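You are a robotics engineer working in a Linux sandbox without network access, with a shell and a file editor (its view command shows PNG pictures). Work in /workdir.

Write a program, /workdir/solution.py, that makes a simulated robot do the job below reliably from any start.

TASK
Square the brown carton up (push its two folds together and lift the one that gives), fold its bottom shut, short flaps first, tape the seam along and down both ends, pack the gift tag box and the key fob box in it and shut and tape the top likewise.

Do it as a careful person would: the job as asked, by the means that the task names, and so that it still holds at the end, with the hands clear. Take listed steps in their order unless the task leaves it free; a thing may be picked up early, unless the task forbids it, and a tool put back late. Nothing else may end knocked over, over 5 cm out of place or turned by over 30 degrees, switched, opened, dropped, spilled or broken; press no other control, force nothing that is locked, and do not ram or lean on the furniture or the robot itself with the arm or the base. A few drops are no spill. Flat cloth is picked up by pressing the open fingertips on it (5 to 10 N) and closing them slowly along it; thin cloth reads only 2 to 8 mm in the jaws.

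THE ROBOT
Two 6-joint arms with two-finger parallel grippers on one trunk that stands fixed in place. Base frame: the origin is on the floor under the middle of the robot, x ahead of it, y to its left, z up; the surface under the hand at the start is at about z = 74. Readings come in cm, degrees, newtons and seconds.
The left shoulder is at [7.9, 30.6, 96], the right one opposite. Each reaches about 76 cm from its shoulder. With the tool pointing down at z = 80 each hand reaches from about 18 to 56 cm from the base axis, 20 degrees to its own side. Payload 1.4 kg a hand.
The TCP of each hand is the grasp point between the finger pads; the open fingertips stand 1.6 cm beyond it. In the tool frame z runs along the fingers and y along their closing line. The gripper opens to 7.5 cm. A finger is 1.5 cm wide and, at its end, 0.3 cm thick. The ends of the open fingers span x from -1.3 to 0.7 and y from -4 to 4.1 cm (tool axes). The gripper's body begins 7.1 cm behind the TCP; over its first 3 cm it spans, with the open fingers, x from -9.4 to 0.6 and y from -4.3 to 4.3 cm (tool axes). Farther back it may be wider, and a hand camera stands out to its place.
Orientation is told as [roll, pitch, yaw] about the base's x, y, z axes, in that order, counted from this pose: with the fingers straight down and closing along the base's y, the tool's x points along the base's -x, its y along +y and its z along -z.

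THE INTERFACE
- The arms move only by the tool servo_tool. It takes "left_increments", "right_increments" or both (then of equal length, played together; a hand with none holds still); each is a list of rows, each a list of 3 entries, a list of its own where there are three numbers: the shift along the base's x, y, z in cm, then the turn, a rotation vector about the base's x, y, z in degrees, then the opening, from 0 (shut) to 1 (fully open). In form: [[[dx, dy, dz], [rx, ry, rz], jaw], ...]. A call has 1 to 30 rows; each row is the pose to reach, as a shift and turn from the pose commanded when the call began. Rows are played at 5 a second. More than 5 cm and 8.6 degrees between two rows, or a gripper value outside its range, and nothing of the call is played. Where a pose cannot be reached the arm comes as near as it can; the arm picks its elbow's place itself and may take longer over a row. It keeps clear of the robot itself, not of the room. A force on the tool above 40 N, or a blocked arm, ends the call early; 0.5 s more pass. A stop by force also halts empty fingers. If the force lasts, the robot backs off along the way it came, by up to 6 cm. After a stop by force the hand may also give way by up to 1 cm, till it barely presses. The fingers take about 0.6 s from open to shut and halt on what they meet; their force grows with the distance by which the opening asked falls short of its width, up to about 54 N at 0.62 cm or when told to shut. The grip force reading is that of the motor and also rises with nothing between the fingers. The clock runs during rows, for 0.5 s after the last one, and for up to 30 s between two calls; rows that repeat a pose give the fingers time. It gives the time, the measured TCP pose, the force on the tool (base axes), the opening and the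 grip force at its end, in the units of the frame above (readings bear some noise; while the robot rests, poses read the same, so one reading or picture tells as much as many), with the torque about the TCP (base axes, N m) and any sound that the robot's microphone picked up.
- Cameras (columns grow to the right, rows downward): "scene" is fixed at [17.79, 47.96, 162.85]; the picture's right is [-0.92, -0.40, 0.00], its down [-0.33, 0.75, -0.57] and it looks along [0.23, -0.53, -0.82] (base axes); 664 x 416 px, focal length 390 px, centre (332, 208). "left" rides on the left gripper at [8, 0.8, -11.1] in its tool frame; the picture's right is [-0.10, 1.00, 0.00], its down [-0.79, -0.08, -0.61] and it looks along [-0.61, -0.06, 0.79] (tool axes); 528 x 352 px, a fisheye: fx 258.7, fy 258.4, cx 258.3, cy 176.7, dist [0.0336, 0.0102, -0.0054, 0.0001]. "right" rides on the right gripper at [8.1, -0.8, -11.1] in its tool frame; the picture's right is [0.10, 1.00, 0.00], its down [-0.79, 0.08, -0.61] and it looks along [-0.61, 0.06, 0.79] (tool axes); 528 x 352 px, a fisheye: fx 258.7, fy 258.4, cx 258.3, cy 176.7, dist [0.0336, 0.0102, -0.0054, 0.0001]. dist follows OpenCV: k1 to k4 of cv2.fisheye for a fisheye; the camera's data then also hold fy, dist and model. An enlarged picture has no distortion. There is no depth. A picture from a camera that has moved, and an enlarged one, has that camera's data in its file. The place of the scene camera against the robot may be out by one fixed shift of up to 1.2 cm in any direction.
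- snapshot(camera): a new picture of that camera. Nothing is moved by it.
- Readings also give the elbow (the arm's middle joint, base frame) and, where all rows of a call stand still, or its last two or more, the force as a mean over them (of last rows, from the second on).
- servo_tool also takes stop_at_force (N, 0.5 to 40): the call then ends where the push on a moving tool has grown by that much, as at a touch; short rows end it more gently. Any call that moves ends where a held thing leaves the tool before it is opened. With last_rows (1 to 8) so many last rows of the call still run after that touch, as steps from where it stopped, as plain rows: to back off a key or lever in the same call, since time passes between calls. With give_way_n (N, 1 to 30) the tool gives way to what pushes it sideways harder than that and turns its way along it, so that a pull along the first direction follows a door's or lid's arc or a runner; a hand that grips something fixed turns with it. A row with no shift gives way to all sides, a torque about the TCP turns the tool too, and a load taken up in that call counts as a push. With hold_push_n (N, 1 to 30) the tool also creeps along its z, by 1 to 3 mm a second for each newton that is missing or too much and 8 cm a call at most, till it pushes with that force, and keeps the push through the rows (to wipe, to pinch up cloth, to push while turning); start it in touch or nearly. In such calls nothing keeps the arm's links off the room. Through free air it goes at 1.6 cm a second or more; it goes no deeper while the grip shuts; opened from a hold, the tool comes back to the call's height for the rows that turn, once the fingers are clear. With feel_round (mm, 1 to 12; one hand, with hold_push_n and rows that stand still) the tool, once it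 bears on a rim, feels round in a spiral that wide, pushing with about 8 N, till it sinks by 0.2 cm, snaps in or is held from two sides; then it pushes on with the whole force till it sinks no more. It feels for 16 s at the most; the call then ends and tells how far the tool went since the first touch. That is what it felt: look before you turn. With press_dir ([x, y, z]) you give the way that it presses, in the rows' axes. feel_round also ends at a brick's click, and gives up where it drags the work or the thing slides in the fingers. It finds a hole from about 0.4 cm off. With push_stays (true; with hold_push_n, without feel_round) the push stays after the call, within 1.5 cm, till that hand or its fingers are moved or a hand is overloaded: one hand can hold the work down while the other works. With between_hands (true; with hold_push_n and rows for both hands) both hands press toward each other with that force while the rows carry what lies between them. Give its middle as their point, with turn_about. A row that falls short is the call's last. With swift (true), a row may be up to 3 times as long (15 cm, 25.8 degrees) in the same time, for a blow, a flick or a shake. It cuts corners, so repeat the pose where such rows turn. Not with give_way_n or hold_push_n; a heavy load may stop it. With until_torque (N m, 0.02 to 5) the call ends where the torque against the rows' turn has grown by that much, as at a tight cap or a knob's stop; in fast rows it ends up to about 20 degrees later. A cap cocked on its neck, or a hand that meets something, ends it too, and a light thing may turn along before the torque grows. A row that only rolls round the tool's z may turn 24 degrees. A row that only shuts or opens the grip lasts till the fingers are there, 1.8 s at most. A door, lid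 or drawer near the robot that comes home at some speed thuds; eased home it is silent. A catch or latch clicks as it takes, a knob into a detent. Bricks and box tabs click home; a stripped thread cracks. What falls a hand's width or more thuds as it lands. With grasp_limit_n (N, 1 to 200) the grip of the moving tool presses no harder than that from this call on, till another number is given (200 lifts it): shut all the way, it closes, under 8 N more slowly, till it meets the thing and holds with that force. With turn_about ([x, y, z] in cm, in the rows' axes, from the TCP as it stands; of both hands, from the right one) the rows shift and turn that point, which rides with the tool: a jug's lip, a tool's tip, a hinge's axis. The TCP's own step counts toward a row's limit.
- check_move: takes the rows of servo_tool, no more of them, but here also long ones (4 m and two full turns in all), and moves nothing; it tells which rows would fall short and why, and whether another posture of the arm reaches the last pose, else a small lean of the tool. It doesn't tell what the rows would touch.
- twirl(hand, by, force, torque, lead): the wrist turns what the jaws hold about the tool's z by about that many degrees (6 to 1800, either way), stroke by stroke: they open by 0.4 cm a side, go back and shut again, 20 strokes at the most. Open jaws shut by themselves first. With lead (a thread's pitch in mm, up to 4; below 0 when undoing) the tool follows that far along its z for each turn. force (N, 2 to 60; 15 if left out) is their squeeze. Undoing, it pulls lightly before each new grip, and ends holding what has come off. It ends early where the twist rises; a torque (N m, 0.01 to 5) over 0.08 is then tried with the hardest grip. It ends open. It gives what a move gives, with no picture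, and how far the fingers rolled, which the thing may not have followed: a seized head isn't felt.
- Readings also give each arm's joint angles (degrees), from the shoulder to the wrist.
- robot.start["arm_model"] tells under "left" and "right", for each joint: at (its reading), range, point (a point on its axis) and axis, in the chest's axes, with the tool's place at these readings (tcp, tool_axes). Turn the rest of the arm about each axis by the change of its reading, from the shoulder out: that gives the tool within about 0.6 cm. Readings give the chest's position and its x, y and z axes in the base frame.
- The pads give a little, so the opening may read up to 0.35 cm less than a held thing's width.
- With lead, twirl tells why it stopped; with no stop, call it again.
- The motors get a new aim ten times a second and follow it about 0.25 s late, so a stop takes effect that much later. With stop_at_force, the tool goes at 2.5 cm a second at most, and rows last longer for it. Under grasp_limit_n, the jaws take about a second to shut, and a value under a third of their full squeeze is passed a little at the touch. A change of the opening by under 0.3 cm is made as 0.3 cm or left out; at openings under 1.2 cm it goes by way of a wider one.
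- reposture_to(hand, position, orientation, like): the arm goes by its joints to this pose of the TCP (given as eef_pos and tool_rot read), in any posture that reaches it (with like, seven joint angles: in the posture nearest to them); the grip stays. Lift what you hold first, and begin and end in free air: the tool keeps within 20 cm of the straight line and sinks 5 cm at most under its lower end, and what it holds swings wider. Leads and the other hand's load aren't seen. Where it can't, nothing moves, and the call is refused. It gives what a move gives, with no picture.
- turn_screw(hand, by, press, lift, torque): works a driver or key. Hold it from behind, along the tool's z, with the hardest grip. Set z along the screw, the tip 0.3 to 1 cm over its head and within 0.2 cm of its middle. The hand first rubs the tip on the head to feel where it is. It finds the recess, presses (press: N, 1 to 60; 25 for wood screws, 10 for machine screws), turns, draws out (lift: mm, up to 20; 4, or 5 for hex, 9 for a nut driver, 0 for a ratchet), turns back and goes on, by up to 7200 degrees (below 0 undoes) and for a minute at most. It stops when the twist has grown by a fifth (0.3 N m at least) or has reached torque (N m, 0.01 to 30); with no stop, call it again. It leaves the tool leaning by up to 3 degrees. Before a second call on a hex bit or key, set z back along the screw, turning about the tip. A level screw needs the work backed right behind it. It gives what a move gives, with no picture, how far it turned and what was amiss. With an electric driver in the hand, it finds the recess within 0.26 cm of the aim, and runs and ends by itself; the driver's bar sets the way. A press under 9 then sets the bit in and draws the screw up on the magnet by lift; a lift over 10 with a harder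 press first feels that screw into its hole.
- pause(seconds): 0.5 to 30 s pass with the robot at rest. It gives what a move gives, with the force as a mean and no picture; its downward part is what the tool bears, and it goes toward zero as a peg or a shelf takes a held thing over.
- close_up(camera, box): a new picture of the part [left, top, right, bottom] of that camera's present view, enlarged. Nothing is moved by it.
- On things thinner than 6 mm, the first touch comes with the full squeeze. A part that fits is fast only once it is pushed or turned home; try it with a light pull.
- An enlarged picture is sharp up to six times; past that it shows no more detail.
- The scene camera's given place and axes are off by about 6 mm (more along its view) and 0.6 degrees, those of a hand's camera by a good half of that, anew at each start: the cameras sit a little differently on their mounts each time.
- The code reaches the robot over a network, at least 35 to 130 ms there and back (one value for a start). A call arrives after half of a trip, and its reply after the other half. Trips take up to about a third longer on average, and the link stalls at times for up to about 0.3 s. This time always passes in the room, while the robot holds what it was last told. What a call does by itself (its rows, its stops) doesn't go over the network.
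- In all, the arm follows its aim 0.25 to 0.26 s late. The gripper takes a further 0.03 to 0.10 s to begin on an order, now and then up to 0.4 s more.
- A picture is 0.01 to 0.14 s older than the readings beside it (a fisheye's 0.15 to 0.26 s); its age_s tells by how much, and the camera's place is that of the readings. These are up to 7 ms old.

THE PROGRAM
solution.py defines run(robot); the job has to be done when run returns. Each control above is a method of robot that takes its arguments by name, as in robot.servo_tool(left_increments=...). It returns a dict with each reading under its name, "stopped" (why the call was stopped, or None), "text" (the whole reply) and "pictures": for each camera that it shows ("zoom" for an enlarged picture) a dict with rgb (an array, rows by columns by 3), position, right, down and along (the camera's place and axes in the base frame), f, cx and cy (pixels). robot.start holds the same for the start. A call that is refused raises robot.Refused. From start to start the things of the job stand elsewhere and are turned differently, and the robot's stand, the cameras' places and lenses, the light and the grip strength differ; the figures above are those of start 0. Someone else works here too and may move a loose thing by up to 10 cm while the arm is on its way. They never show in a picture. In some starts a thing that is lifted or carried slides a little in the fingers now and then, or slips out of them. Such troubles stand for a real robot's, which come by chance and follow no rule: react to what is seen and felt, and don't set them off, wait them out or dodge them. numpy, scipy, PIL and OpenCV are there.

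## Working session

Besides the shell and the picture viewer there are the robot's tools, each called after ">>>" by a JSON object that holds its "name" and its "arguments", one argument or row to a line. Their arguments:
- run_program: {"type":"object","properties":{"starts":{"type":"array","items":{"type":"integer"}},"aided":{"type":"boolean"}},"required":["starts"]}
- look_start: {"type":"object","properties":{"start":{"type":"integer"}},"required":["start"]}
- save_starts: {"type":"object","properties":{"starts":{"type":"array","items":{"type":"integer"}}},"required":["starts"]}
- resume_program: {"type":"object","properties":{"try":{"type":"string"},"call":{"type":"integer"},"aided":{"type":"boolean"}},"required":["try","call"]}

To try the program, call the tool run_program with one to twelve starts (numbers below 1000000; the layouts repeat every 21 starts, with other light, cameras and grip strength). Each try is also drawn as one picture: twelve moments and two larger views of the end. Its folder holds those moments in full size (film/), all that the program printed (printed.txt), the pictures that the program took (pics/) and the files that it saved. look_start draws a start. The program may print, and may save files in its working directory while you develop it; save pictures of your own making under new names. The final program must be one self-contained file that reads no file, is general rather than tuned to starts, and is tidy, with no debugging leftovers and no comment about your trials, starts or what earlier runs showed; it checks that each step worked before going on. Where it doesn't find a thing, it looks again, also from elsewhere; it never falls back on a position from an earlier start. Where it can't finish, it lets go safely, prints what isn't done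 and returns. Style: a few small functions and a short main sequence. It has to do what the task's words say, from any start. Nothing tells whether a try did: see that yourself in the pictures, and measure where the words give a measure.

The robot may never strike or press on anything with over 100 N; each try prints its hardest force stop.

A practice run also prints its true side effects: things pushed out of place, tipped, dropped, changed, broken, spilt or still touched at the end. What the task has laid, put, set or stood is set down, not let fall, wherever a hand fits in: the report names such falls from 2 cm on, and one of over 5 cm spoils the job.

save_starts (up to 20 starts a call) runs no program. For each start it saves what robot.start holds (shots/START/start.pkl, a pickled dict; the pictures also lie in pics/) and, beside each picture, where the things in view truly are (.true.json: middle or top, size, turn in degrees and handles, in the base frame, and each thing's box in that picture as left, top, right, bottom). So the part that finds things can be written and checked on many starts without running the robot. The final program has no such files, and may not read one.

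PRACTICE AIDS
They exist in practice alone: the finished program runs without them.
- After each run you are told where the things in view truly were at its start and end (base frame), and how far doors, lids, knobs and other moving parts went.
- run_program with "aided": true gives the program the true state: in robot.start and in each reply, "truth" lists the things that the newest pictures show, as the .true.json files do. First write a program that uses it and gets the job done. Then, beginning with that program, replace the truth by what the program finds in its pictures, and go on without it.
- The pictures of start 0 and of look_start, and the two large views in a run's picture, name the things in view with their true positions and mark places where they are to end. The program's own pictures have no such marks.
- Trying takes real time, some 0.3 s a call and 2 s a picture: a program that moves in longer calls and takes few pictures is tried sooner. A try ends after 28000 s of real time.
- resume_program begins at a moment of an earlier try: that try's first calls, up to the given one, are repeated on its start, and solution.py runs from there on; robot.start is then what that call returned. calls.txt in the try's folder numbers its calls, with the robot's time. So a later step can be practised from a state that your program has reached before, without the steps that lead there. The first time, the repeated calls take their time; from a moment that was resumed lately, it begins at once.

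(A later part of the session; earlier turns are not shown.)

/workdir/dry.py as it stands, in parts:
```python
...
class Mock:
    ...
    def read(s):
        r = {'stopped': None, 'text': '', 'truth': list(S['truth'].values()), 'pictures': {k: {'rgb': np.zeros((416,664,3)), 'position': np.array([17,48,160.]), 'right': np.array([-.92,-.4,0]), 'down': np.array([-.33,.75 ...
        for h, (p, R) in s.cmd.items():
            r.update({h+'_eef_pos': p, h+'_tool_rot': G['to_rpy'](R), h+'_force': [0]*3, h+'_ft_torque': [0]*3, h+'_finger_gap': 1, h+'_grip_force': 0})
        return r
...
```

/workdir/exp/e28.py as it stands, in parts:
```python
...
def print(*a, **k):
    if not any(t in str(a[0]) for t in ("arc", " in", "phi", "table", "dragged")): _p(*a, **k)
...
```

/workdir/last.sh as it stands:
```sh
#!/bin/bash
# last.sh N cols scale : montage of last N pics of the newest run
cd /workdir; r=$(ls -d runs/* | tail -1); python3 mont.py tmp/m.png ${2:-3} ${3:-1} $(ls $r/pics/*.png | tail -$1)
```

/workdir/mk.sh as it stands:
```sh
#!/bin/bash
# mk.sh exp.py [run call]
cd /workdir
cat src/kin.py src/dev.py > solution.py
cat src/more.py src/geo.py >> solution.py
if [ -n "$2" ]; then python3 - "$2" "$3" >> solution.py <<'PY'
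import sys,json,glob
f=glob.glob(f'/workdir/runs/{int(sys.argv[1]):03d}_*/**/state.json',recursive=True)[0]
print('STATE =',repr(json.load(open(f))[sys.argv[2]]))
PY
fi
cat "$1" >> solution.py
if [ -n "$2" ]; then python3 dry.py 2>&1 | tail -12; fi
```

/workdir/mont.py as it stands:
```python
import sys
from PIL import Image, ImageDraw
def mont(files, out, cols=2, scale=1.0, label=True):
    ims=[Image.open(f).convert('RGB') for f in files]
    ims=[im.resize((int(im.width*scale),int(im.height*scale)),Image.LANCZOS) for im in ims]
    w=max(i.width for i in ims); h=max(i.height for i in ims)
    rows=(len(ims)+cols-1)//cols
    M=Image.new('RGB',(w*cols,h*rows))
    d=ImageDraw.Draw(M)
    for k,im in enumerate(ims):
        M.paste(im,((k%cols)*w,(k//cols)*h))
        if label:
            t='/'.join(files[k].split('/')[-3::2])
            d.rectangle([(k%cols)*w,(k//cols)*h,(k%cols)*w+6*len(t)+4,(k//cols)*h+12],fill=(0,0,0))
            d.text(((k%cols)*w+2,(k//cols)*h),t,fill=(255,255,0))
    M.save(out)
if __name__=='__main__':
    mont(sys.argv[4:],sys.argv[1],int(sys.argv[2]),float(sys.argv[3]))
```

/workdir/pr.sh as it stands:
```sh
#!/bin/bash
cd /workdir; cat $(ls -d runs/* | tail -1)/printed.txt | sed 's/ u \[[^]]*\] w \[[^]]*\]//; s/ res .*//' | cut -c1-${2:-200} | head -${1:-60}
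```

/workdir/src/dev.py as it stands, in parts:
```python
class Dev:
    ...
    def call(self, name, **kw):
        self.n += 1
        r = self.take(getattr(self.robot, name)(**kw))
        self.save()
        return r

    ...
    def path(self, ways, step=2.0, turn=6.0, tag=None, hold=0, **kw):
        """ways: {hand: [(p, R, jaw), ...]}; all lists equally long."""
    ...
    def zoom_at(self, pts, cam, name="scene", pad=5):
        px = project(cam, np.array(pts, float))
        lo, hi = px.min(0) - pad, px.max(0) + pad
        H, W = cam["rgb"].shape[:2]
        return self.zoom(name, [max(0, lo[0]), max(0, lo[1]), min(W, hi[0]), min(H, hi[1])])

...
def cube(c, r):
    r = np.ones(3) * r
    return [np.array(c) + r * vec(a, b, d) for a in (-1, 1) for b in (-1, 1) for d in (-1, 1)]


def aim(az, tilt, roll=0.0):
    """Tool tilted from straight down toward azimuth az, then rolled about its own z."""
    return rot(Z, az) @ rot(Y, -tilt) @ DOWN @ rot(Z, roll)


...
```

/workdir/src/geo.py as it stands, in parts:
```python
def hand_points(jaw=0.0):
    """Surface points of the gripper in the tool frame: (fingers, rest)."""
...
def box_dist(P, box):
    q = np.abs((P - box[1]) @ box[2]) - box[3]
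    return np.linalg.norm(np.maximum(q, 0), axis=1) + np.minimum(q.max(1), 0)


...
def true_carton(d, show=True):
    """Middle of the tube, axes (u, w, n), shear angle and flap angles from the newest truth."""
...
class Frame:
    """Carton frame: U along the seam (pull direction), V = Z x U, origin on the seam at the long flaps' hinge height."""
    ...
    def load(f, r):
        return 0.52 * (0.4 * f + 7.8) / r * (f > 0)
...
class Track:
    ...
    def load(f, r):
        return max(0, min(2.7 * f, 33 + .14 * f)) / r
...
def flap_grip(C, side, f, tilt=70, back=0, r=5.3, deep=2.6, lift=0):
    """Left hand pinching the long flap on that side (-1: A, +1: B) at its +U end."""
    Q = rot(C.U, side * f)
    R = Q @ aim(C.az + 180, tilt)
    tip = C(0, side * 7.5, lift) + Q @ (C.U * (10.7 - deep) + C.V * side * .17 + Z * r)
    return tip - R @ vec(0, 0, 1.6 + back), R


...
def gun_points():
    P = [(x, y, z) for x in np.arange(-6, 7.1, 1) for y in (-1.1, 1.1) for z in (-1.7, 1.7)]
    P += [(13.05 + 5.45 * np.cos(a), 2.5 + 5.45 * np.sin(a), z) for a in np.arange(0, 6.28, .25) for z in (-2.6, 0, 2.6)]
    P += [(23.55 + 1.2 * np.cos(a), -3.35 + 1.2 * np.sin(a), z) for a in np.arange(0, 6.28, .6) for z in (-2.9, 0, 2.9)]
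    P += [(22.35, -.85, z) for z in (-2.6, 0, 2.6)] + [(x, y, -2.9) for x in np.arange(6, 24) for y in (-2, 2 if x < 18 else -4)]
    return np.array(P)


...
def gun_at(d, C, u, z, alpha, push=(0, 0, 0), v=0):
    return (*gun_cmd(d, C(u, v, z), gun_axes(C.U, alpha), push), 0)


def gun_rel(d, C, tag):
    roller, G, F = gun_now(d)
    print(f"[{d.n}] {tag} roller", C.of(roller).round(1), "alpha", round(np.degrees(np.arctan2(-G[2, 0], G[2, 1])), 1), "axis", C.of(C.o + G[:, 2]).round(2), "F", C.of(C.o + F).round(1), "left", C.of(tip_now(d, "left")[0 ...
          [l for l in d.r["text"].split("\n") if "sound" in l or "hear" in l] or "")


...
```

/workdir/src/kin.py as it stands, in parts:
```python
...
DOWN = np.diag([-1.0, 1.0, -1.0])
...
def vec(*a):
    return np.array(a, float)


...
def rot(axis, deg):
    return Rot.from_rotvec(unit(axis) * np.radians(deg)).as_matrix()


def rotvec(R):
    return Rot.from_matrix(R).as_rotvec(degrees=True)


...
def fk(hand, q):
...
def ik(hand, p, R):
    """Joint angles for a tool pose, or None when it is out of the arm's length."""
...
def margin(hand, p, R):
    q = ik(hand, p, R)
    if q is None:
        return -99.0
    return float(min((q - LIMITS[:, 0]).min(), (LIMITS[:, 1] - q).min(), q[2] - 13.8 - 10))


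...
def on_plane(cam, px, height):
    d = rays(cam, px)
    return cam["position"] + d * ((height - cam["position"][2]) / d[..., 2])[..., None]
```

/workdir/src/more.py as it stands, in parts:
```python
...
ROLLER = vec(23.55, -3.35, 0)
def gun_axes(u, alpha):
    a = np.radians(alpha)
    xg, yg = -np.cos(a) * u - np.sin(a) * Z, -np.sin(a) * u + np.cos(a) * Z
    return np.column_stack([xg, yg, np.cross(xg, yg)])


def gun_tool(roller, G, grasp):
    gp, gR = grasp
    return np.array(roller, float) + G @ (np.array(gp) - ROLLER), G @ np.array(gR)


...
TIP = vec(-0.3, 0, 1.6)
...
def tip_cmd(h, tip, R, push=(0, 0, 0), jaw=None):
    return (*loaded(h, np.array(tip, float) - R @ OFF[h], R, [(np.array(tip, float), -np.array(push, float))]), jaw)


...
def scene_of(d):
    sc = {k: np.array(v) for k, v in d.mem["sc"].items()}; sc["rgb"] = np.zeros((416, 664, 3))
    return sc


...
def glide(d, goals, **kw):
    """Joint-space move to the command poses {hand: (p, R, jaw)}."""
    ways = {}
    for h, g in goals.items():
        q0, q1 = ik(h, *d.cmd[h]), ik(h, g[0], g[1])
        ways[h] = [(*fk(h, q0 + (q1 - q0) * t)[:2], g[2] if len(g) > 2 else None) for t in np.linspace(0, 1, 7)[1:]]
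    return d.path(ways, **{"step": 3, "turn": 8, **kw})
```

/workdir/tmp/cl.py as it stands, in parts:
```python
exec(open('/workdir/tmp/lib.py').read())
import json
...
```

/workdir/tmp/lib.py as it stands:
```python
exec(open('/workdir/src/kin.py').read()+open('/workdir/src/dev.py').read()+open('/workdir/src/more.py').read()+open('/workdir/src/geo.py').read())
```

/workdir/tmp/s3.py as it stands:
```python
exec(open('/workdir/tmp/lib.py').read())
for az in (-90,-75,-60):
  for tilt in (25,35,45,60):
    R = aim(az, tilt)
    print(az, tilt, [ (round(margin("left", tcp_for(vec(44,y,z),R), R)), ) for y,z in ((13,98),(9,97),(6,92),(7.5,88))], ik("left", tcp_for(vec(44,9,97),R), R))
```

```bash
cd /workdir; cat >> src/geo.py <<'EOF'


def seg(a, b, n=8):
    return a + (b - a) * np.linspace(0, 1, n)[:, None]


_HP = np.vstack(hand_points(0.4))[::5]


def arm_points(h, p, R):
    P = fk(h, ik(h, p, R))[2]
    L = np.vstack([seg(P[0], P[1]), seg(P[1], P[2]), seg(P[2], P[3], 3)])
    return np.vstack([_HP @ R.T + p, L]), np.r_[np.zeros(len(_HP)), np.full(len(L), 3.5)]


def apart(A, B):
    from scipy.spatial.distance import cdist
    return (cdist(A[0], B[0]) - A[1][:, None] - B[1][None]).min()


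def stand_gap(A):
    P, r = A
    col = np.hypot(P[:, 0] + 5.5, P[:, 1]) - 3.5 - r
    plate = box_dist(P, ("", vec(0, 0, 80), np.eye(3), vec(15, 42, 9))) - r
    return min(col.min(), plate[r == 0].min())
EOF
cat > tmp/s2.py <<'EOF'
exec(open('/workdir/tmp/lib.py').read())
GP=gun_points()[::3]
def gun(C,u,z,al,beta=18,gx=3):
    grasp=(vec(gx,0,-.5), rot(Y,-beta)@DOWN@rot(Z,180))
    G=gun_axes(C.U,al); p,R=gun_tool(C(u,0,z),G,grasp)
    return p,R,(GP-ROLLER)@G.T+C(u,0,z)
def ev(c,az,al,verbose=False):
    res={}
    for zc in (86.65,79.4):
        C=Frame(vec(*c,zc),az)
        res['pinch',zc]=max(margin('left',*flap_grip(C,1,42,tilt=t)) for t in (60,70))
        best=(-99,)
        for t in (20,27,35):
            R=aim(az+180,t); p=C(2,0,0)-R@TIP; m=margin('left',p,R)
            if m>12 or t==35: best=(m,t,p,R); break
        res['h1',zc]=best[:2]
        if best[0]<0: return None
        L=arm_points('left',*best[2:])
        g=[gun(C,*w) for w in ((-12.5,-5.5,87),(-8,1.5,87))]
        res['g1',zc]=min(margin('right',x[0],x[1]) for x in g)
        if res['g1',zc]<0: return None
        res['c1',zc]=min(apart(L,arm_points('right',x[0],x[1])) for x in g)
        g=[gun(C,*w) for w in ((9.5,1.5,al),(12.6,1,al),(12.6,-6,al),(15,-6,al))]
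        res['g2',zc]=min(margin('right',x[0],x[1]) for x in g)
        if res['g2',zc]<0: return None
        best=(-99,)
        for a,t,u,v in ((-90,20,2,-3),(-90,30,0,-2),(-70,30,0,-3),(-110,30,2,-3),(-60,35,-3,-4)):
            R=aim(a,t); p=C(u,v,0)-R@TIP; m=margin('left',p,R)
            if m<10: continue
            L=arm_points('left',p,R)
            cl=min(min(apart(L,arm_points('right',x[0],x[1])),apart(L,(x[2],np.zeros(len(GP))))+3) for x in g)
            if cl>best[0]: best=(round(cl,1),round(m),a,t)
        res['h2',zc]=best
        res['st',zc]=min(min(stand_gap(arm_points('right',x[0],x[1])),stand_gap((x[2],np.zeros(len(GP))))) for x in g)
    return res
for c in ((44,-2),(44,-6),(46,-4),(46,0),(48,2)):
  for az in (150,158,166):
    for al in (28,42):
        r=ev(c,az,al)
        if r: print(c,az,al,' | '.join(k+' '+' '.join(str(np.round(r[k,z],0).astype(int).tolist()) for z in (86.65,79.4)) for k in ('pinch','h1','g1','c1','g2','h2','st')).replace(', ',','))
EOF
python3 tmp/s2.py
```

```text
(44, -2) 150 28 pinch 32 25 | h1 [32,20] [47,20] | g1 43 43 | c1 9 9 | g2 37 26 | h2 [6,49,-60,35] [7,62,-60,35] | st 1 -1
(44, -2) 150 42 pinch 32 25 | h1 [32,20] [47,20] | g1 43 43 | c1 9 9 | g2 45 37 | h2 [5,41,-70,30] [7,62,-60,35] | st 3 2
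(44, -2) 158 28 pinch 33 26 | h1 [30,20] [45,20] | g1 37 37 | c1 9 9 | g2 30 17 | h2 [10,50,-60,35] [10,64,-60,35] | st -1 -1
(44, -2) 158 42 pinch 33 26 | h1 [30,20] [45,20] | g1 37 37 | c1 9 9 | g2 34 25 | h2 [8,50,-60,35] [9,64,-60,35] | st 4 2
(44, -2) 166 28 pinch 35 28 | h1 [28,20] [44,20] | g1 28 31 | c1 9 9 | g2 18 9 | h2 [10,51,-60,35] [10,65,-60,35] | st 3 -1
(44, -2) 166 42 pinch 35 28 | h1 [28,20] [44,20] | g1 28 31 | c1 9 9 | g2 25 15 | h2 [10,51,-60,35] [10,65,-60,35] | st 6 2
(44, -6) 150 28 pinch 38 31 | h1 [26,20] [42,20] | g1 39 39 | c1 9 9 | g2 34 21 | h2 [8,43,-60,35] [9,54,-60,35] | st -2 -2
(44, -6) 150 42 pinch 38 31 | h1 [26,20] [42,20] | g1 39 39 | c1 9 9 | g2 36 28 | h2 [5,43,-60,35] [8,54,-60,35] | st 3 2
(44, -6) 158 28 pinch 39 33 | h1 [24,20] [40,20] | g1 33 33 | c1 9 9 | g2 22 12 | h2 [10,46,-60,35] [10,57,-60,35] | st 1 -1
(44, -6) 158 42 pinch 39 33 | h1 [24,20] [40,20] | g1 33 33 | c1 9 9 | g2 26 17 | h2 [8,46,-60,35] [9,57,-60,35] | st 6 2
(44, -6) 166 28 pinch 42 36 | h1 [21,20] [38,20] | g1 27 27 | c1 9 9 | g2 10 4 | h2 [10,48,-60,35] [10,59,-60,35] | st 2 -1
(44, -6) 166 42 pinch 42 36 | h1 [21,20] [38,20] | g1 27 27 | c1 9 9 | g2 19 7 | h2 [10,48,-60,35] [10,59,-60,35] | st 6 2
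(46, -4) 150 28 pinch 38 32 | h1 [26,20] [42,20] | g1 41 41 | c1 9 9 | g2 39 23 | h2 [7,40,-60,35] [8,52,-60,35] | st 1 -1
(46, -4) 150 42 pinch 38 32 | h1 [26,20] [42,20] | g1 41 41 | c1 9 9 | g2 41 33 | h2 [4,40,-60,35] [7,52,-60,35] | st 5 3
(46, -4) 158 28 pinch 39 32 | h1 [24,20] [40,20] | g1 34 34 | c1 9 9 | g2 26 14 | h2 [10,43,-60,35] [10,54,-60,35] | st 2 -1
(46, -4) 158 42 pinch 39 32 | h1 [24,20] [40,20] | g1 34 34 | c1 9 9 | g2 30 21 | h2 [7,43,-60,35] [9,54,-60,35] | st 7 3
(46, -4) 166 28 pinch 41 35 | h1 [22,20] [38,20] | g1 16 29 | c1 9 9 | g2 14 5 | h2 [10,45,-60,35] [10,57,-60,35] | st 4 -1
(46, -4) 166 42 pinch 41 35 | h1 [22,20] [38,20] | g1 16 29 | c1 9 9 | g2 22 11 | h2 [10,45,-60,35] [10,57,-60,35] | st 8 3
(46, 0) 150 28 pinch 33 26 | h1 [31,20] [46,20] | g1 44 45 | c1 9 9 | g2 40 28 | h2 [4,47,-60,35] [5,59,-60,35] | st 3 -1
(46, 0) 150 42 pinch 33 26 | h1 [31,20] [46,20] | g1 44 45 | c1 9 9 | g2 50 42 | h2 [4,38,-70,30] [6,59,-60,35] | st 6 3
(46, 0) 158 28 pinch 33 26 | h1 [30,20] [45,20] | g1 32 38 | c1 9 9 | g2 35 19 | h2 [9,48,-60,35] [10,61,-60,35] | st 0 -1
(46, 0) 158 42 pinch 33 26 | h1 [30,20] [45,20] | g1 32 38 | c1 9 9 | g2 38 30 | h2 [6,48,-60,35] [9,61,-60,35] | st 5 3
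(46, 0) 166 28 pinch 34 27 | h1 [29,20] [44,20] | g1 13 32 | c1 9 9 | g2 22 10 | h2 [10,48,-60,35] [10,63,-60,35] | st 3 -1
(46, 0) 166 42 pinch 34 27 | h1 [29,20] [44,20] | g1 13 32 | c1 9 9 | g2 29 19 | h2 [9,48,-60,35] [10,63,-60,35] | st 8 3
(48, 2) 150 28 pinch 35 28 | h1 [31,20] [46,20] | g1 34 47 | c1 9 9 | g2 43 30 | h2 [2,44,-60,35] [3,21,-110,30] | st 5 -1
(48, 2) 150 42 pinch 35 28 | h1 [31,20] [46,20] | g1 34 47 | c1 9 9 | g2 53 44 | h2 [3,44,-60,35] [4,55,-60,35] | st 8 4
(48, 2) 158 28 pinch 34 27 | h1 [30,20] [45,20] | g1 18 40 | c1 9 9 | g2 39 21 | h2 [8,45,-60,35] [8,57,-60,35] | st 2 -1
(48, 2) 158 42 pinch 34 27 | h1 [30,20] [45,20] | g1 18 40 | c1 9 9 | g2 43 36 | h2 [5,45,-60,35] [8,57,-60,35] | st 7 4
```

```bash
cd /workdir; python3 - <<'EOF'
s=open('tmp/s2.py').read()
s=s[:s.index("for c in ((44,-2)")].replace("def gun(C,u,z,al,beta=18,gx=3):","def gun(C,u,z,al,gx=3):").replace("(12.6,-6,al),(15,-6,al)","(12.6,-5.5,al),(14,-5.5,al)")
s+='''
for c in ((47,-1),(48,-3),(50,-1),(50,2)):
  for az in (156,162):
    for al,beta in ((44,8),(44,18),(44,30)):
        r=ev(c,az,al)
        if r: print(c,az,al,beta,' | '.join(k+' '+' '.join(str(np.round(r[k,z],0).astype(int).tolist()) for z in (86.65,79.4)) for k in ('pinch','h1','g1','c1','g2','h2','st')).replace(', ',','))
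'''
open('tmp/s3.py','w').write(s)
EOF
python3 tmp/s3.py; python3 - <<'EOF'
exec(open('/workdir/tmp/lib.py').read())
import json
sc=json.load(open('/workdir/runs/075_start13/pics/196_scene.json')); sc={k:(np.array(v) if isinstance(v,list) else v) for k,v in sc.items()}
print(on_plane(sc,[[374,358],[465,380],[467,124],[530,140]],89))
EOF
```

```text
(47, -1) 156 44 8 pinch 36 29 | h1 [28,20] [43,20] | g1 34 34 | c1 8 8 | g2 33 24 | h2 [5,44,-60,35] [8,56,-60,35] | st 10 4
(47, -1) 156 44 18 pinch 36 29 | h1 [28,20] [43,20] | g1 32 39 | c1 9 9 | g2 41 32 | h2 [5,44,-60,35] [8,56,-60,35] | st 7 4
(47, -1) 162 44 8 pinch 36 30 | h1 [27,20] [42,20] | g1 29 29 | c1 8 8 | g2 26 18 | h2 [7,46,-60,35] [9,57,-60,35] | st 10 4
(47, -1) 162 44 18 pinch 36 30 | h1 [27,20] [42,20] | g1 19 34 | c1 9 9 | g2 34 24 | h2 [8,46,-60,35] [9,57,-60,35] | st 9 5
(48, -3) 156 44 8 pinch 40 34 | h1 [23,20] [39,20] | g1 32 32 | c1 8 8 | g2 29 22 | h2 [5,36,-60,35] [7,48,-60,35] | st 11 5
(48, -3) 156 44 18 pinch 40 34 | h1 [23,20] [39,20] | g1 28 37 | c1 9 9 | g2 37 28 | h2 [5,36,-60,35] [7,48,-60,35] | st 9 5
(48, -3) 162 44 8 pinch 41 35 | h1 [21,20] [38,20] | g1 26 26 | c1 8 8 | g2 23 14 | h2 [8,38,-60,35] [9,50,-60,35] | st 11 4
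(48, -3) 162 44 18 pinch 41 35 | h1 [21,20] [38,20] | g1 13 32 | c1 9 9 | g2 31 20 | h2 [8,38,-60,35] [9,50,-60,35] | st 11 5
(50, -1) 156 44 8 pinch 41 35 | h1 [21,20] [38,20] | g1 33 33 | c1 8 8 | g2 35 24 | h2 [4,31,-60,35] [6,44,-60,35] | st 12 6
(50, -1) 156 44 18 pinch 41 35 | h1 [21,20] [38,20] | g1 14 38 | c1 9 9 | g2 42 34 | h2 [4,31,-60,35] [6,44,-60,35] | st 10 6
(50, -1) 162 44 8 pinch 42 35 | h1 [19,20] [37,20] | g1 27 28 | c1 8 8 | g2 28 20 | h2 [6,33,-60,35] [8,46,-60,35] | st 12 6
(50, 2) 156 44 8 pinch 38 31 | h1 [27,20] [43,20] | g1 36 37 | c1 8 8 | g2 41 26 | h2 [4,37,-60,35] [6,47,-70,30] | st 12 6
(50, 2) 156 44 18 pinch 38 31 | h1 [27,20] [43,20] | g1 7 37 | c1 9 9 | g2 48 40 | h2 [4,37,-60,35] [6,49,-60,35] | st 10 6
(50, 2) 162 44 8 pinch 38 31 | h1 [26,20] [42,20] | g1 24 31 | c1 8 8 | g2 34 24 | h2 [6,39,-60,35] [8,51,-60,35] | st 12 6
[[ 15.15  44.81  89.  ]
 [ -7.1   41.3   89.  ]
 [ 15.05 -40.9   89.  ]
 [ -5.35 -42.04  89.  ]]
```

```bash
cd /workdir
cat > exp/e49.py <<'EOF'
SID = 13
def run(robot):
    d = Dev(robot)
    C = Frame(*d.mem["C"]); sc = scene_of(d)
    d.path({"right": [gun_at(d, C, u, 1.5, al, -Z * 6) for u, al in ((6, 36), (8, 28), (9.7, 26))]}, step=.5); gun_rel(d, C, f"top")
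    RL = aim(-55, 38)
    hold = lambda z, F=(0, 0, 0): tip_cmd("left", C(-5, -4, z), RL, F, 0)
    glide(d, {"left": tip_cmd("left", C(2, -14, 6), RL, jaw=0)})
    d.path({"left": [hold(4), hold(.5)]}, step=1)
    d.path({"left": [hold(.2, -Z * 20)]}, step=.6); gun_rel(d, C, "held"); true_carton(d)
    d.path({"right": [gun_at(d, C, u, z, 26, -C.U * Fu - Z * Fz) for u, z, Fu, Fz in ((10.5, 1.5, 0, 3), (11.2, 1.5, 0, .5), (12.2, 1, 0, 0), (12.6, -.6, .5, 0))]}, step=.5); gun_rel(d, C, f"edge")
    for z in (-.8, -1.5, -2.2, -2.9, -3.6, -4.3, -5, -5.7, -6.4, -7.2):
        d.path({"right": [gun_at(d, C, 12.45, z, 26, -C.U * 5.5)], "left": [hold(.2, -Z * 20 + C.U * 2)]}, step=.5); gun_rel(d, C, f"down {z}")
    true_carton(d)
    for u in (12.5, 13.2, 14.5):
        d.path({"right": [gun_at(d, C, u, -7.2, 26)], "left": [hold(.2, -Z * 20)]}, step=.5); gun_rel(d, C, f"off {u}")
    d.call("pause", seconds=3); gun_rel(d, C, "pause")
    for v in (2, 5, 9):
        d.path({"right": [gun_at(d, C, 14.5, -6, 30, v=v)]}, step=1); gun_rel(d, C, f"side {v}")
    d.path({"left": [hold(.2), hold(4), tip_cmd("left", C(4, -18, 7), RL, jaw=0)]}, step=1); true_carton(d)
    d.zoom_at(cube(C(0, 0, -3), 12), sc)
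EOF
./mk.sh exp/e49.py 74 144
```

```text
dry ok, calls to 169
```

>>> {"name": "resume_program", "arguments": {
  "try": "runs/074_start13",
  "call": 144,
  "aided": true
}}

```text
start 13: the program ran to its end; ended at 395 s after 21 calls; force stops 0; side effects: carton back bottom is still touched; tape gun is still touched; picture: runs/076_start13/film.png
truly, at the start (base frame, cm): brown carton middle [45.3, -11.9, 74.2], turned -90.0 degrees; gift tag box middle [62.5, 8.4, 77.7], turned -69.0 degrees; brown carton inside top [40.9, -11.9, 81.8], turned -90.0 degrees; key fob box middle [48.1, 21.5, 77.0], turned -135.0 degrees; brown carton back bottom flap middle [36.4, -26.9, 75.1], turned to 0.0 degrees (shut 90.0, open 0.0); brown carton back wall middle [45.3, -26.9, 75.1], turned to 178.0 degrees (shut 90.0, open 0.0); brown carton back top flap middle [54.2, -27.0, 75.1], turned to 0.0 degrees (shut 90.0, open 0.0); blue tape gun middle [59.5, -46.9, 76.9], turned -22.0 degrees
truly, at the end (base frame, cm): brown carton middle [40.1, -7.9, 86.6], turned -34.0 degrees; gift tag box middle [64.8, 18.5, 77.7], turned -91.0 degrees; brown carton inside top [44.3, -1.6, 91.1], turned -34.0 degrees; key fob box middle [62.5, 29.4, 77.0], turned -91.0 degrees; brown carton back bottom flap middle [47.0, 1.3, 91.7], turned to 90.7 degrees (shut 90.0, open 0.0); brown carton front bottom flap middle [42.2, -4.8, 91.7], turned to 90.6 degrees (shut 90.0, open 0.0); brown carton back wall middle [49.2, 4.4, 86.6], turned to 92.6 degrees (shut 90.0, open 0.0); blue tape gun middle [22.4, 9.7, 96.5], turned -34.0 degrees; brown carton left bottom flap middle [38.3, 2.3, 90.5], turned to 102.6 degrees (shut 90.0, open 0.0); brown carton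 back top flap middle [49.0, 4.3, 77.8], turned to 3.2 degrees (shut 90.0, open 0.0); brown carton left wall middle [35.3, 4.5, 86.6], turned to 87.4 degrees (shut 90.0, open 0.0); brown carton left top flap middle [35.4, 4.5, 78.1], turned to 1.0 degrees (shut 90.0, open 0.0); leaflet middle [86.3, -10.6, 87.3], turned -100.0 degrees
truly, parts that move: brown carton back bottom flap turns from 90 (shut) to 0 (open) degrees: 0 at the start, 0 to 90.7 on the way, 90.7 at the end; brown carton back wall turns from 90 (shut) to 0 (open) degrees: 178 at the start, 92.6 to 178 on the way, 92.6 at the end; brown carton back top flap turns from 90 (shut) to 0 (open) degrees: 0 at the start, 0 to 3.2 on the way, 3.2 at the end; brown carton left wall turns from 90 (shut) to 0 (open) degrees: 87.4 at the start, 87.4 to 87.4 on the way, 87.4 at the end; brown carton left bottom flap turns from 90 (shut) to 0 (open) degrees: 102.7 at the start, 102.6 to 102.7 on the way, 102.6 at the end; brown carton front bottom flap turns from 90 (shut) to 0 (open) degrees: 90.6 at the start, 90.5 to 90.7 on the way, 90.6 at the end; brown carton left top flap turns from 90 (shut) to 0 (open) degrees: 1.1 at the start, 1 to 1.1 on the way, 1 at the end

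[153] down -2.9 roller [7.9 3.2 1.5] alpha 16.1 axis [0.11 0.99 0.04] F [2.4 0.7 3.4] left [-5.6 -3.4  0.8] stopped in row 30 (left hand): the arm was blocked (hand on something outside); the commanded pose is now the measured one 
[154] down -3.6 roller [7.5 3.5 1.5] alpha 15.0 axis [0.11 0.99 0.05] F [2.4 0.7 3.4] left [-5.6 -3.3  0.7] stopped in row 30 (left hand): the arm was blocked (hand on something outside); the commanded pose is now the measured one 
[155] down -4.3 roller [7.3 3.8 1.4] alpha 14.2 axis [0.13 0.99 0.05] F [2.4 0.7 3.3] left [-5.2 -3.3  0.6] stopped in row 30 (left hand): the arm was blocked (hand on something outside); the commanded pose is now the measured one ['heard: snap']
[156] down -5 roller [6.9 3.9 1.5] alpha 12.0 axis [0.13 0.99 0.06] F [2.4 0.7 3.2] left [-5.4 -3.1  0.6] stopped in row 30 (left hand): the arm was blocked (hand on something outside); the commanded pose is now the measured one 
[157] down -5.7 roller [6.6 4.2 1.4] alpha 11.0 axis [0.14 0.99 0.06] F [2.4 0.7 3.1] left [-5.5 -3.1  0.6] stopped in row 30 (left hand): the arm was blocked (hand on something outside); the commanded pose is now the measured one 
[158] down -6.4 roller [6.4 4.3 1.4] alpha 9.7 axis [0.14 0.99 0.07] F [2.4 0.6 3. ] left [-5.7 -2.9  0.8] stopped in row 30 (left hand): the arm was blocked (hand on something outside); the commanded pose is now the measured one 
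[159] down -7.2 roller [6.1 4.4 1.4] alpha 8.0 axis [0.14 0.99 0.08] F [2.3 0.6 2.9] left [-5.7 -2.9  0.8] stopped in row 30 (left hand): the arm was blocked (hand on something outside); the commanded pose is now the measured one 
   [159] carton [44.5 -2.  86.6] u [ 0.83 -0.56  0.  ] w [-0. -0. -1.] th 87.4 {'FBF': 90.5, 'BBF': 90.7, 'LBF': 102.6} res 0.05 8
[160] off 12.5 roller [8.9 1.5 0.2] alpha 15.0 axis [ 0.07  1.   -0.  ] F [-0.8  0.8 10.4] left [-4.3 -3.3 -0.7]  
[161] off 13.2 roller [9.8 1.  0.1] alpha 15.3 axis [ 0.05  1.   -0.01] F [-0.6  0.2 10.7] left [-4.3 -3.3 -0.7]  
[162] off 14.5 roller [11.2  0.8  0.1] alpha 15.3 axis [ 0.04  1.   -0.  ] F [-0.7 -0.3 10.7] left [-4.3 -3.3 -0.7]  
[163] pause roller [11.2  0.8  0.1] alpha 15.3 axis [ 0.04  1.   -0.  ] F [-0.7 -0.3 10.7] left [-4.3 -3.3 -0.7]  
[164] side 2 roller [15.1  1.7 -6.6] alpha 31.8 axis [ 0.01  1.   -0.03] F [2.2 1.  1. ] left [-4.3 -3.3 -0.7]  
SHORT 165 ["right hand out of reach, approached as far as the arm can: row 2 (row 2: the arm would meet the robot's body; short by 0.9 cm and 0.0 degrees)"]
```

```bash
cd /workdir; ./pr.sh 3; ./last.sh 1 1 1
```

```text
[145] top roller [9.2 0.4 1.3] alpha 25.8 axis [0.01 1.   0.  ] F [-0.8 -0.3  5.5] left [ 19.  -15.1   3.9]  ['heard: rip, rip, rip']
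[148] held roller [9.3 0.3 1.3] alpha 25.9 axis [0.01 1.   0.  ] F [-0.6 -0.3  5.5] left [-4.2 -4.  -0.5]  
   [148] carton [44.2 -1.7 86.6] th 87.4 {'FBF': 90.5, 'BBF': 90.7, 'LBF': 102.7}ls: cannot access 'runs/076_start13/pics/*.png': No such file or directory
Traceback (most recent call last):
  File "/workdir/mont.py", line 18, in <module>
    mont(sys.argv[4:],sys.argv[1],int(sys.argv[2]),float(sys.argv[3]))
    ~~~~^^^^^^^^^^^^^^^^^^^^^^^^^^^^^^^^^^^^^^^^^^^^^^^^^^^^^^^^^^^^^^
  File "/workdir/mont.py", line 6, in mont
    w=max(i.width for i in ims); h=max(i.height for i in ims)
ValueError: max() iterable argument is empty
```

View /workdir/tmp/m.png

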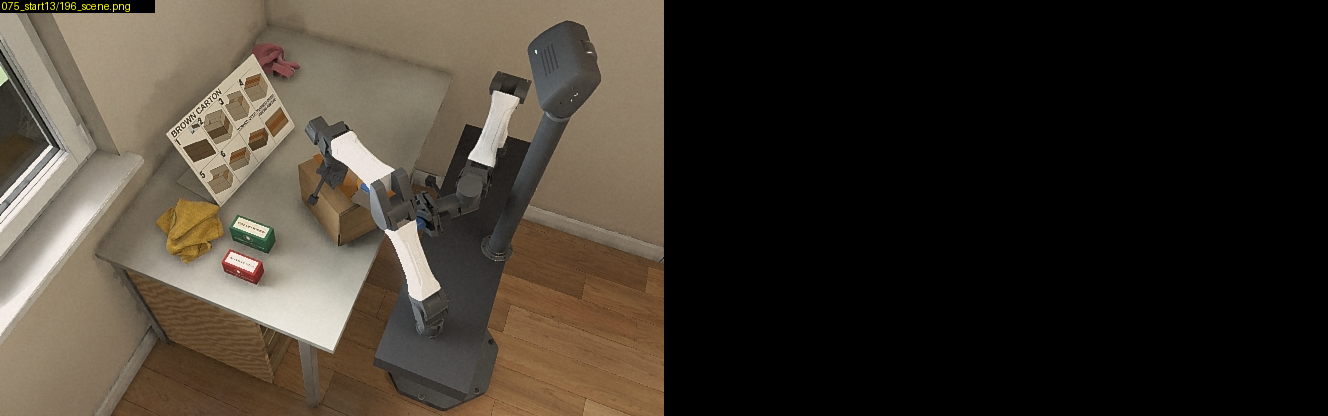

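```bash
cd /workdir; ./pr.sh 9 260 | tail -6; sed -n 149,153p runs/076_start13/calls.txt | cut -c1-300
```

```text
[149] edge roller [12.6 -0.2 -0.2] alpha 26.5 axis [ 0.    1.   -0.01] F [0.9 0.  0.5] left [-4.2 -4.  -0.5]  
[150] down -0.8 roller [13.5 -0.5 -2.8] alpha 28.9 axis [-0.02  1.    0.01] F [1.9 0.7 4.1] left [-5.5 -3.8  0.8] stopped in row 7 (left hand): the arm was blocked (hand on something outside); the commanded pose is now the measured one ['heard: rip']
[151] down -1.5 roller [10.5  0.4  1.5] alpha 20.6 axis [ 0.02  1.   -0.01] F [2.2 0.8 3.6] left [-5.2 -3.7  0.6] stopped in row 30 (left hand): the arm was blocked (hand on something outside); the commanded pose is now the measured one ['heard: rip']
[152] down -2.2 roller [8.6 2.7 1.5] alpha 17.7 axis [0.1  0.99 0.03] F [2.4 0.7 3.5] left [-5.4 -3.6  0.7] stopped in row 30 (left hand): the arm was blocked (hand on something outside); the commanded pose is now the measured one 
[153] down -2.9 roller [7.9 3.2 1.5] alpha 16.1 axis [0.11 0.99 0.04] F [2.4 0.7 3.4] left [-5.6 -3.4  0.8] stopped in row 30 (left hand): the arm was blocked (hand on something outside); the commanded pose is now the measured one 
[154] down -3.6 roller [7.5 3.5 1.5] alpha 15.0 axis [0.11 0.99 0.05] F [2.4 0.7 3.4] left [-5.6 -3.3  0.7] stopped in row 30 (left hand): the arm was blocked (hand on something outside); the commanded pose is now the measured one 
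149 313.1 s servo_tool
150 315.9 s servo_tool
151 323.0 s servo_tool
152 330.1 s servo_tool
153 337.1 s servo_tool
```

```bash
cd /workdir; python3 - <<'EOF'
exec(open('/workdir/tmp/lib.py').read())
import json
for run,ns in (('076_start13',(148,149,160)),('072_start13',(115,124,125)),('075_start13',(150,))):
    S=json.load(open(f'/workdir/runs/{run}/state.json'))
    for n in ns:
        s=S[str(n)]
        for h in ('left','right'):
            print(run,n,h,np.array(s['cmd'][h][0])-s['p'][h], np.linalg.norm(np.array(s['cmd'][h][0])-s['p'][h]).round(1), np.linalg.norm(rotvec(np.array(s['cmd'][h][1])@np.array(s['R'][h]).T)).round(1))
EOF
cat > exp/e49.py <<'EOF'
SID = 13
def run(robot):
    d = Dev(robot)
    C = Frame(*d.mem["C"]); sc = scene_of(d)
    RL = aim(-55, 38)
    hold = lambda z, F=(0, 0, 0): tip_cmd("left", C(-5, -4, z), RL, F, 0)
    for z in (-.8, -1.5, -2.2, -2.9, -3.6, -4.3, -5, -5.7, -6.4, -7.2):
        r = d.path({"right": [gun_at(d, C, 12.45, z, 26, -C.U * 5.5)]}, step=.5); gun_rel(d, C, f"down {z}")
        if r["stopped"]: return
    true_carton(d)
    for u in (12.5, 13.2, 14.5):
        d.path({"right": [gun_at(d, C, u, -7.2, 26)]}, step=.5); gun_rel(d, C, f"off {u}")
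    d.call("pause", seconds=3); gun_rel(d, C, "pause")
    for u, z, v, al in ((15, -6, 0, 34), (16, -4, 2, 40), (16, -2, 4, 40)):
        d.path({"right": [gun_at(d, C, u, z, al, v=v)]}, step=1); gun_rel(d, C, f"side {v}")
    d.path({"left": [hold(.2), hold(4), tip_cmd("left", C(4, -18, 7), RL, jaw=0)]}, step=1); true_carton(d)
    d.zoom_at(cube(C(0, 0, -3), 12), sc)
EOF
./mk.sh exp/e49.py 76 149
```

```text
076_start13 148 left [-6.43  5.2  -9.89] 12.9 23.8
076_start13 148 right [-0.48  0.68 -0.24] 0.9 4.6
076_start13 149 left [-6.43  5.2  -9.89] 12.9 23.8
076_start13 149 right [ 0.27 -0.26  1.64] 1.7 2.4
076_start13 160 left [-6.16  5.85 -9.73] 12.9 24.0
076_start13 160 right [-1.05  1.35 -1.79] 2.5 11.5
072_start13 115 left [-3.15  3.03 -6.49] 7.8 14.7
072_start13 115 right [-0.1  -0.15 -0.08] 0.2 0.1
072_start13 124 left [-2.77  2.82 -7.01] 8.0 13.8
072_start13 124 right [-1.67  1.89  2.58] 3.6 5.8
072_start13 125 left [-2.47  2.53 -6.97] 7.8 13.0
072_start13 125 right [-2.33  2.35  2.06] 3.9 7.8
075_start13 150 left [-2.63  2.24 -6.29] 7.2 13.0
075_start13 150 right [-0.37  0.66 -0.18] 0.8 4.7
dry ok, calls to 169
```

>>> {"name": "resume_program", "arguments": {
  "try": "runs/076_start13",
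  "call": 149,
  "aided": true
}}

```text
start 13: the program ran to its end; ended at 344 s after 20 calls; force stops 0; side effects: tape gun is still touched; picture: runs/077_start13/film.png
truly, at the start (base frame, cm): brown carton middle [45.3, -11.9, 74.2], turned -90.0 degrees; gift tag box middle [62.5, 8.4, 77.7], turned -69.0 degrees; brown carton inside top [40.9, -11.9, 81.8], turned -90.0 degrees; key fob box middle [48.1, 21.5, 77.0], turned -135.0 degrees; brown carton back bottom flap middle [36.4, -26.9, 75.1], turned to 0.0 degrees (shut 90.0, open 0.0); brown carton back wall middle [45.3, -26.9, 75.1], turned to 178.0 degrees (shut 90.0, open 0.0); brown carton back top flap middle [54.2, -27.0, 75.1], turned to 0.0 degrees (shut 90.0, open 0.0); blue tape gun middle [59.5, -46.9, 76.9], turned -22.0 degrees
truly, at the end (base frame, cm): brown carton middle [39.8, -8.0, 86.6], turned -33.0 degrees; gift tag box middle [64.8, 18.5, 77.7], turned -91.0 degrees; key fob box middle [62.5, 29.4, 77.0], turned -91.0 degrees; blue tape gun middle [22.2, 8.2, 102.2], turned -33.0 degrees; brown carton back bottom flap middle [46.6, 1.3, 91.7], turned to 90.6 degrees (shut 90.0, open 0.0); brown carton back wall middle [48.7, 4.4, 86.6], turned to 92.6 degrees (shut 90.0, open 0.0); brown carton left bottom flap middle [37.9, 2.2, 90.5], turned to 102.6 degrees (shut 90.0, open 0.0); brown carton left wall middle [34.9, 4.4, 86.6], turned to 87.4 degrees (shut 90.0, open 0.0); brown carton right bottom flap middle [50.6, -5.8, 90.5], turned to 102.6 degrees (shut 90.0, open 0.0); brown carton front bottom flap middle [41.8, -4.8, 91.7], turned to 90.4 degrees (shut 90.0, open 0.0); brown carton back top flap middle [48.7, 4.4, 77.8], turned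 to 1.0 degrees (shut 90.0, open 0.0); brown carton right wall middle [53.6, -7.9, 86.6], turned to 87.4 degrees (shut 90.0, open 0.0); brown carton left top flap middle [35.0, 4.3, 78.2], turned to 1.1 degrees (shut 90.0, open 0.0); yellow t-shirt middle [85.4, 22.3, 76.2], its own corners (two of the hem, then the upper outer ends) [[80.3, 20.0, 74.3], [85.8, 22.9, 74.2], [88.6, 16.1, 74.1], [81.0, 33.8, 74.1]], the middle of its top edge [89.9, 25.8, 74.2], 22% lying open
truly, parts that move: brown carton back bottom flap turns from 90 (shut) to 0 (open) degrees: 0 at the start, 0 to 90.7 on the way, 90.6 at the end; brown carton back wall turns from 90 (shut) to 0 (open) degrees: 178 at the start, 92.6 to 178 on the way, 92.6 at the end; brown carton back top flap turns from 90 (shut) to 0 (open) degrees: 0 at the start, 0 to 1.1 on the way, 1 at the end; brown carton left wall turns from 90 (shut) to 0 (open) degrees: 87.4 at the start, 87.4 to 87.4 on the way, 87.4 at the end; brown carton left bottom flap turns from 90 (shut) to 0 (open) degrees: 102.7 at the start, 102.6 to 102.7 on the way, 102.6 at the end; brown carton front bottom flap turns from 90 (shut) to 0 (open) degrees: 90.6 at the start, 90.4 to 90.6 on the way, 90.4 at the end; brown carton left top flap turns from 90 (shut) to 0 (open) degrees: 1.1 at the start, 1.1 to 1.1 on the way, 1.1 at the end; brown carton right bottom flap turns from 90 (shut) to 0 (open) degrees: 102.6 at the start, 102.6 to 102.6 on the way, 102.6 at the end
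[150] down -0.8 roller [12.   0.2 -0.4] alpha 25.8 axis [ 0.01  1.   -0.01] F [ 5.3 -0.   0.2] left [-4.2 -4.  -0.6]  ['heard: rip']
[151] down -1.5 roller [12.   0.2 -0.9] alpha 26.0 axis [ 0.01  1.   -0.01] F [5.7 0.2 0.6] left [-4.2 -4.  -0.6]  
[152] down -2.2 roller [12.1  0.2 -1.7] alpha 25.9 axis [ 0.01  1.   -0.01] F [5.7 0.2 0.5] left [-4.2 -4.  -0.6]  ['heard: rip']
[153] down -2.9 roller [12.1  0.2 -2.3] alpha 25.8 axis [ 0.01  1.   -0.01] F [5.5 0.3 0.3] left [-4.2 -4.  -0.6]  
[154] down -3.6 roller [12.1  0.2 -3. ] alpha 25.8 axis [ 0.02  1.   -0.01] F [5.6 0.3 0.5] left [-4.2 -4.  -0.6]  
[155] down -4.3 roller [12.1  0.2 -3.6] alpha 25.9 axis [ 0.02  1.   -0.01] F [5.7 0.4 0.5] left [-4.2 -4.  -0.6]  ['heard: rip']
[156] down -5 roller [12.1  0.1 -4.4] alpha 25.9 axis [ 0.02  1.   -0.01] F [5.6 0.3 0.5] left [-4.2 -4.  -0.6]  
[157] down -5.7 roller [12.1  0.2 -5.2] alpha 25.8 axis [ 0.02  1.   -0.01] F [5.6 0.3 0.5] left [-4.2 -4.  -0.6]  
[158] down -6.4 roller [12.1  0.1 -6. ] alpha 25.8 axis [ 0.02  1.   -0.01] F [5.6 0.3 0.5] left [-4.2 -4.  -0.6]  
[159] down -7.2 roller [12.1  0.2 -6.7] alpha 25.8 axis [ 0.02  1.   -0.01] F [5.6 0.3 0.5] left [-4.2 -4.  -0.6]  
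   [159] carton [44.3 -1.8 86.7] u [ 0.84 -0.55  0.  ] w [ 0. -0. -1.] th 87.4 {'FBF': 90.5, 'BBF': 90.7, 'LBF': 102.7} res 0.06 8
[160] off 12.5 roller [12.5 -0.1 -7. ] alpha 26.4 axis [ 0.01  1.   -0.01] F [0.3 0.2 0.2] left [-4.2 -4.  -0.6]  
[161] off 13.2 roller [13.2 -0.1 -7.1] alpha 26.3 axis [ 0.    1.   -0.01] F [ 0.1 -0.  -0. ] left [-4.2 -3.9 -0.5]  
[162] off 14.5 roller [14.6 -0.2 -7.1] alpha 26.4 axis [ 0.    1.   -0.01] F [ 0.2 -0.1  0.2] left [-4.2 -3.9 -0.5]  
[163] pause roller [14.6 -0.3 -7. ] alpha 26.4 axis [ 0.    1.   -0.01] F [ 0.2 -0.2  0.3] left [-4.2 -3.9 -0.5]  
[164] side 0 roller [15.1  0.  -6.2] alpha 34.1 axis [ 0.01  1.   -0.  ] F [0.5 0.4 0.5] left [-4.2 -3.9 -0.5]  
[165] side 2 roller [16.1  1.7 -4. ] alpha 40.4 axis [ 0.    1.   -0.01] F [-0.2 -0.6 -0.1] left [-4.2 -3.9 -0.5]  
[166] side 4 roller [16.2  3.5 -2. ] alpha 40.5 axis [ 0.    1.   -0.01] F [-0.3 -1.1 -0. ] left [-4.2 -3.9 -0.5]  
   [168] carton [44.2 -1.8 86.7] u [ 0.84 -0.55  0.  ] w [ 0. -0. -1.] th 87.4 {'FBF': 90.4, 'BBF': 90.6, 'LBF': 102.6} res 0.07 8
```

```bash
cd /workdir; ./pr.sh 4; ./last.sh 1 1 1
```

```text
[150] down -0.8 roller [12.   0.2 -0.4] alpha 25.8 axis [ 0.01  1.   -0.01] F [ 5.3 -0.   0.2] left [-4.2 -4.  -0.6]  ['heard: rip']
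[151] down -1.5 roller [12.   0.2 -0.9] alpha 26.0 axis [ 0.01  1.   -0.01] F [5.7 0.2 0.6] left [-4.2 -4.  -0.6]  
[152] down -2.2 roller [12.1  0.2 -1.7] alpha 25.9 axis [ 0.01  1.   -0.01] F [5.7 0.2 0.5] left [-4.2 -4.  -0.6]  ['heard: rip']
[153] down -2.9 roller [12.1  0.2 -2.3] alpha 25.8 axis [ 0.01  1.   -0.01] F [5.5 0.3 0.3] left [-4.2 -4.  -0.6]  
```

View /workdir/tmp/m.png

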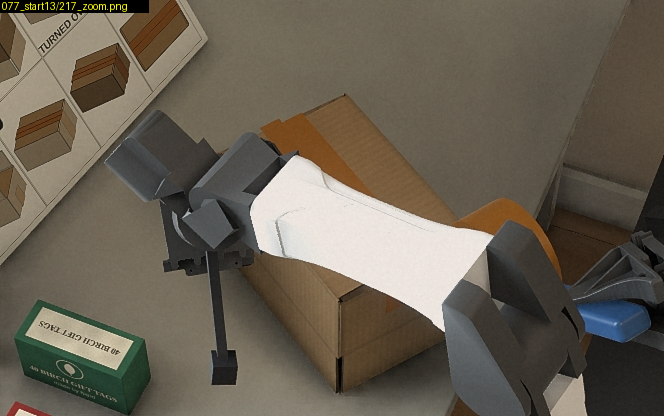

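```bash
cd /workdir; cat > exp/e50.py <<'EOF'
SID = 13
def run(robot):
    d = Dev(robot)
    C = Frame(*d.mem["C"]); sc = scene_of(d)
    RL = aim(-55, 38)
    hold = lambda z, F=(0, 0, 0): tip_cmd("left", C(-5, -4, z), RL, F, 0)
    for al in (35, 44, 50, 55, 60, 66, 72):
        a = np.radians(al)
        u = 11.0 + max(1.2, 2.5 * np.sin(a) - 1.2 * np.cos(a))
        r = d.path({"right": [gun_at(d, C, u, -5.7, al, -C.U * (5.5 if al < 40 else 3))]}, step=.5); gun_rel(d, C, f"tilt {al}")
        if r["stopped"] or "snap" in r["text"].split("truth")[0]: break
    for u, z in ((14, -5.7), (16, -5.7), (18, -5), (20, -4)):
        d.path({"right": [gun_at(d, C, u, z, al)]}, step=1); gun_rel(d, C, f"off {u}")
    d.path({"left": [hold(.2), hold(4), tip_cmd("left", C(4, -18, 7), RL, jaw=0)]}, step=1); true_carton(d)
    glide(d, {"left": (vec(42, 40, 97), aim(0, 30))})
    d.zoom_at(cube(C(3, 0, -3), 12), sc)
EOF
./mk.sh exp/e50.py 77 157
```

```text
dry ok, calls to 172
```

>>> {"name": "resume_program", "arguments": {
  "try": "runs/077_start13",
  "call": 157,
  "aided": true
}}

```text
start 13: the program ran to its end; ended at 328 s after 3 calls; force stops 0; side effects: carton back bottom is still touched; tape gun is still touched; picture: runs/078_start13/film.png
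truly, at the start (base frame, cm): brown carton middle [45.3, -11.9, 74.2], turned -90.0 degrees; gift tag box middle [62.5, 8.4, 77.7], turned -69.0 degrees; brown carton inside top [40.9, -11.9, 81.8], turned -90.0 degrees; key fob box middle [48.1, 21.5, 77.0], turned -135.0 degrees; brown carton back bottom flap middle [36.4, -26.9, 75.1], turned to 0.0 degrees (shut 90.0, open 0.0); brown carton back wall middle [45.3, -26.9, 75.1], turned to 178.0 degrees (shut 90.0, open 0.0); brown carton back top flap middle [54.2, -27.0, 75.1], turned to 0.0 degrees (shut 90.0, open 0.0); blue tape gun middle [59.5, -46.9, 76.9], turned -22.0 degrees
truly, at the end (base frame, cm): gift tag box middle [64.8, 18.5, 77.7], turned -91.0 degrees; brown carton inside top [44.0, -1.6, 91.1], turned -33.0 degrees; key fob box middle [62.5, 29.4, 77.0], turned -91.0 degrees; brown carton back bottom flap middle [46.6, 1.3, 91.7], turned to 90.7 degrees (shut 90.0, open 0.0); brown carton back wall middle [48.7, 4.4, 86.6], turned to 92.6 degrees (shut 90.0, open 0.0); blue tape gun middle [28.8, 8.3, 99.4], turned -33.0 degrees; brown carton front bottom flap middle [41.9, -4.8, 91.7], turned to 90.5 degrees (shut 90.0, open 0.0); brown carton left bottom flap middle [37.9, 2.2, 90.5], turned to 102.6 degrees (shut 90.0, open 0.0); brown carton back top flap middle [48.7, 4.4, 77.8], turned to 1.0 degrees (shut 90.0, open 0.0); brown carton left wall middle [34.9, 4.4, 86.6], turned to 87.4 degrees (shut 90.0, open 0.0); brown carton left top flap middle [35.0, 4.3, 78.2], turned to 1.1 degrees (shut 90.0, open 0.0); leaflet middle [86.3, -10.6, 87.3], turned -100.0 degrees
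truly, parts that move: brown carton back bottom flap turns from 90 (shut) to 0 (open) degrees: 0 at the start, 0 to 90.7 on the way, 90.7 at the end; brown carton back wall turns from 90 (shut) to 0 (open) degrees: 178 at the start, 92.6 to 178 on the way, 92.6 at the end; brown carton back top flap turns from 90 (shut) to 0 (open) degrees: 0 at the start, 0 to 1.1 on the way, 1 at the end; brown carton front bottom flap turns from 90 (shut) to 0 (open) degrees: 90.5 at the start, 90.5 to 90.5 on the way, 90.5 at the end; brown carton left bottom flap turns from 90 (shut) to 0 (open) degrees: 102.7 at the start, 102.6 to 102.7 on the way, 102.6 at the end; brown carton left wall turns from 90 (shut) to 0 (open) degrees: 87.4 at the start, 87.4 to 87.4 on the way, 87.4 at the end; brown carton left top flap turns from 90 (shut) to 0 (open) degrees: 1.1 at the start, 1.1 to 1.1 on the way, 1.1 at the end
[158] tilt 35 roller [12.   0.  -5.4] alpha 34.7 axis [ 0.01  1.   -0.01] F [5.7 0.1 0.7] left [-4.2 -4.  -0.6]  
[159] tilt 44 roller [12.  -0.1 -5.5] alpha 44.0 axis [ 0.01  1.   -0.01] F [ 3.1 -0.   0.5] left [-4.2 -3.9 -0.6]  
SHORT 160 ['right hand out of reach, approached as far as the arm can: row 5 (row 5: the arm would meet the other arm; short by 0.7 cm and 2.0 degrees)']
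```

```bash
cd /workdir; ./pr.sh 2; ./last.sh 1 1 1
```

```text
[158] tilt 35 roller [12.   0.  -5.4] alpha 34.7 axis [ 0.01  1.   -0.01] F [5.7 0.1 0.7] left [-4.2 -4.  -0.6]  
[159] tilt 44 roller [12.  -0.1 -5.5] alpha 44.0 axis [ 0.01  1.   -0.01] F [ 3.1 -0.   0.5] left [-4.2 -3.9 -0.6]  ls: cannot access 'runs/078_start13/pics/*.png': No such file or directory
Traceback (most recent call last):
  File "/workdir/mont.py", line 18, in <module>
    mont(sys.argv[4:],sys.argv[1],int(sys.argv[2]),float(sys.argv[3]))
    ~~~~^^^^^^^^^^^^^^^^^^^^^^^^^^^^^^^^^^^^^^^^^^^^^^^^^^^^^^^^^^^^^^
  File "/workdir/mont.py", line 6, in mont
    w=max(i.width for i in ims); h=max(i.height for i in ims)
ValueError: max() iterable argument is empty
```

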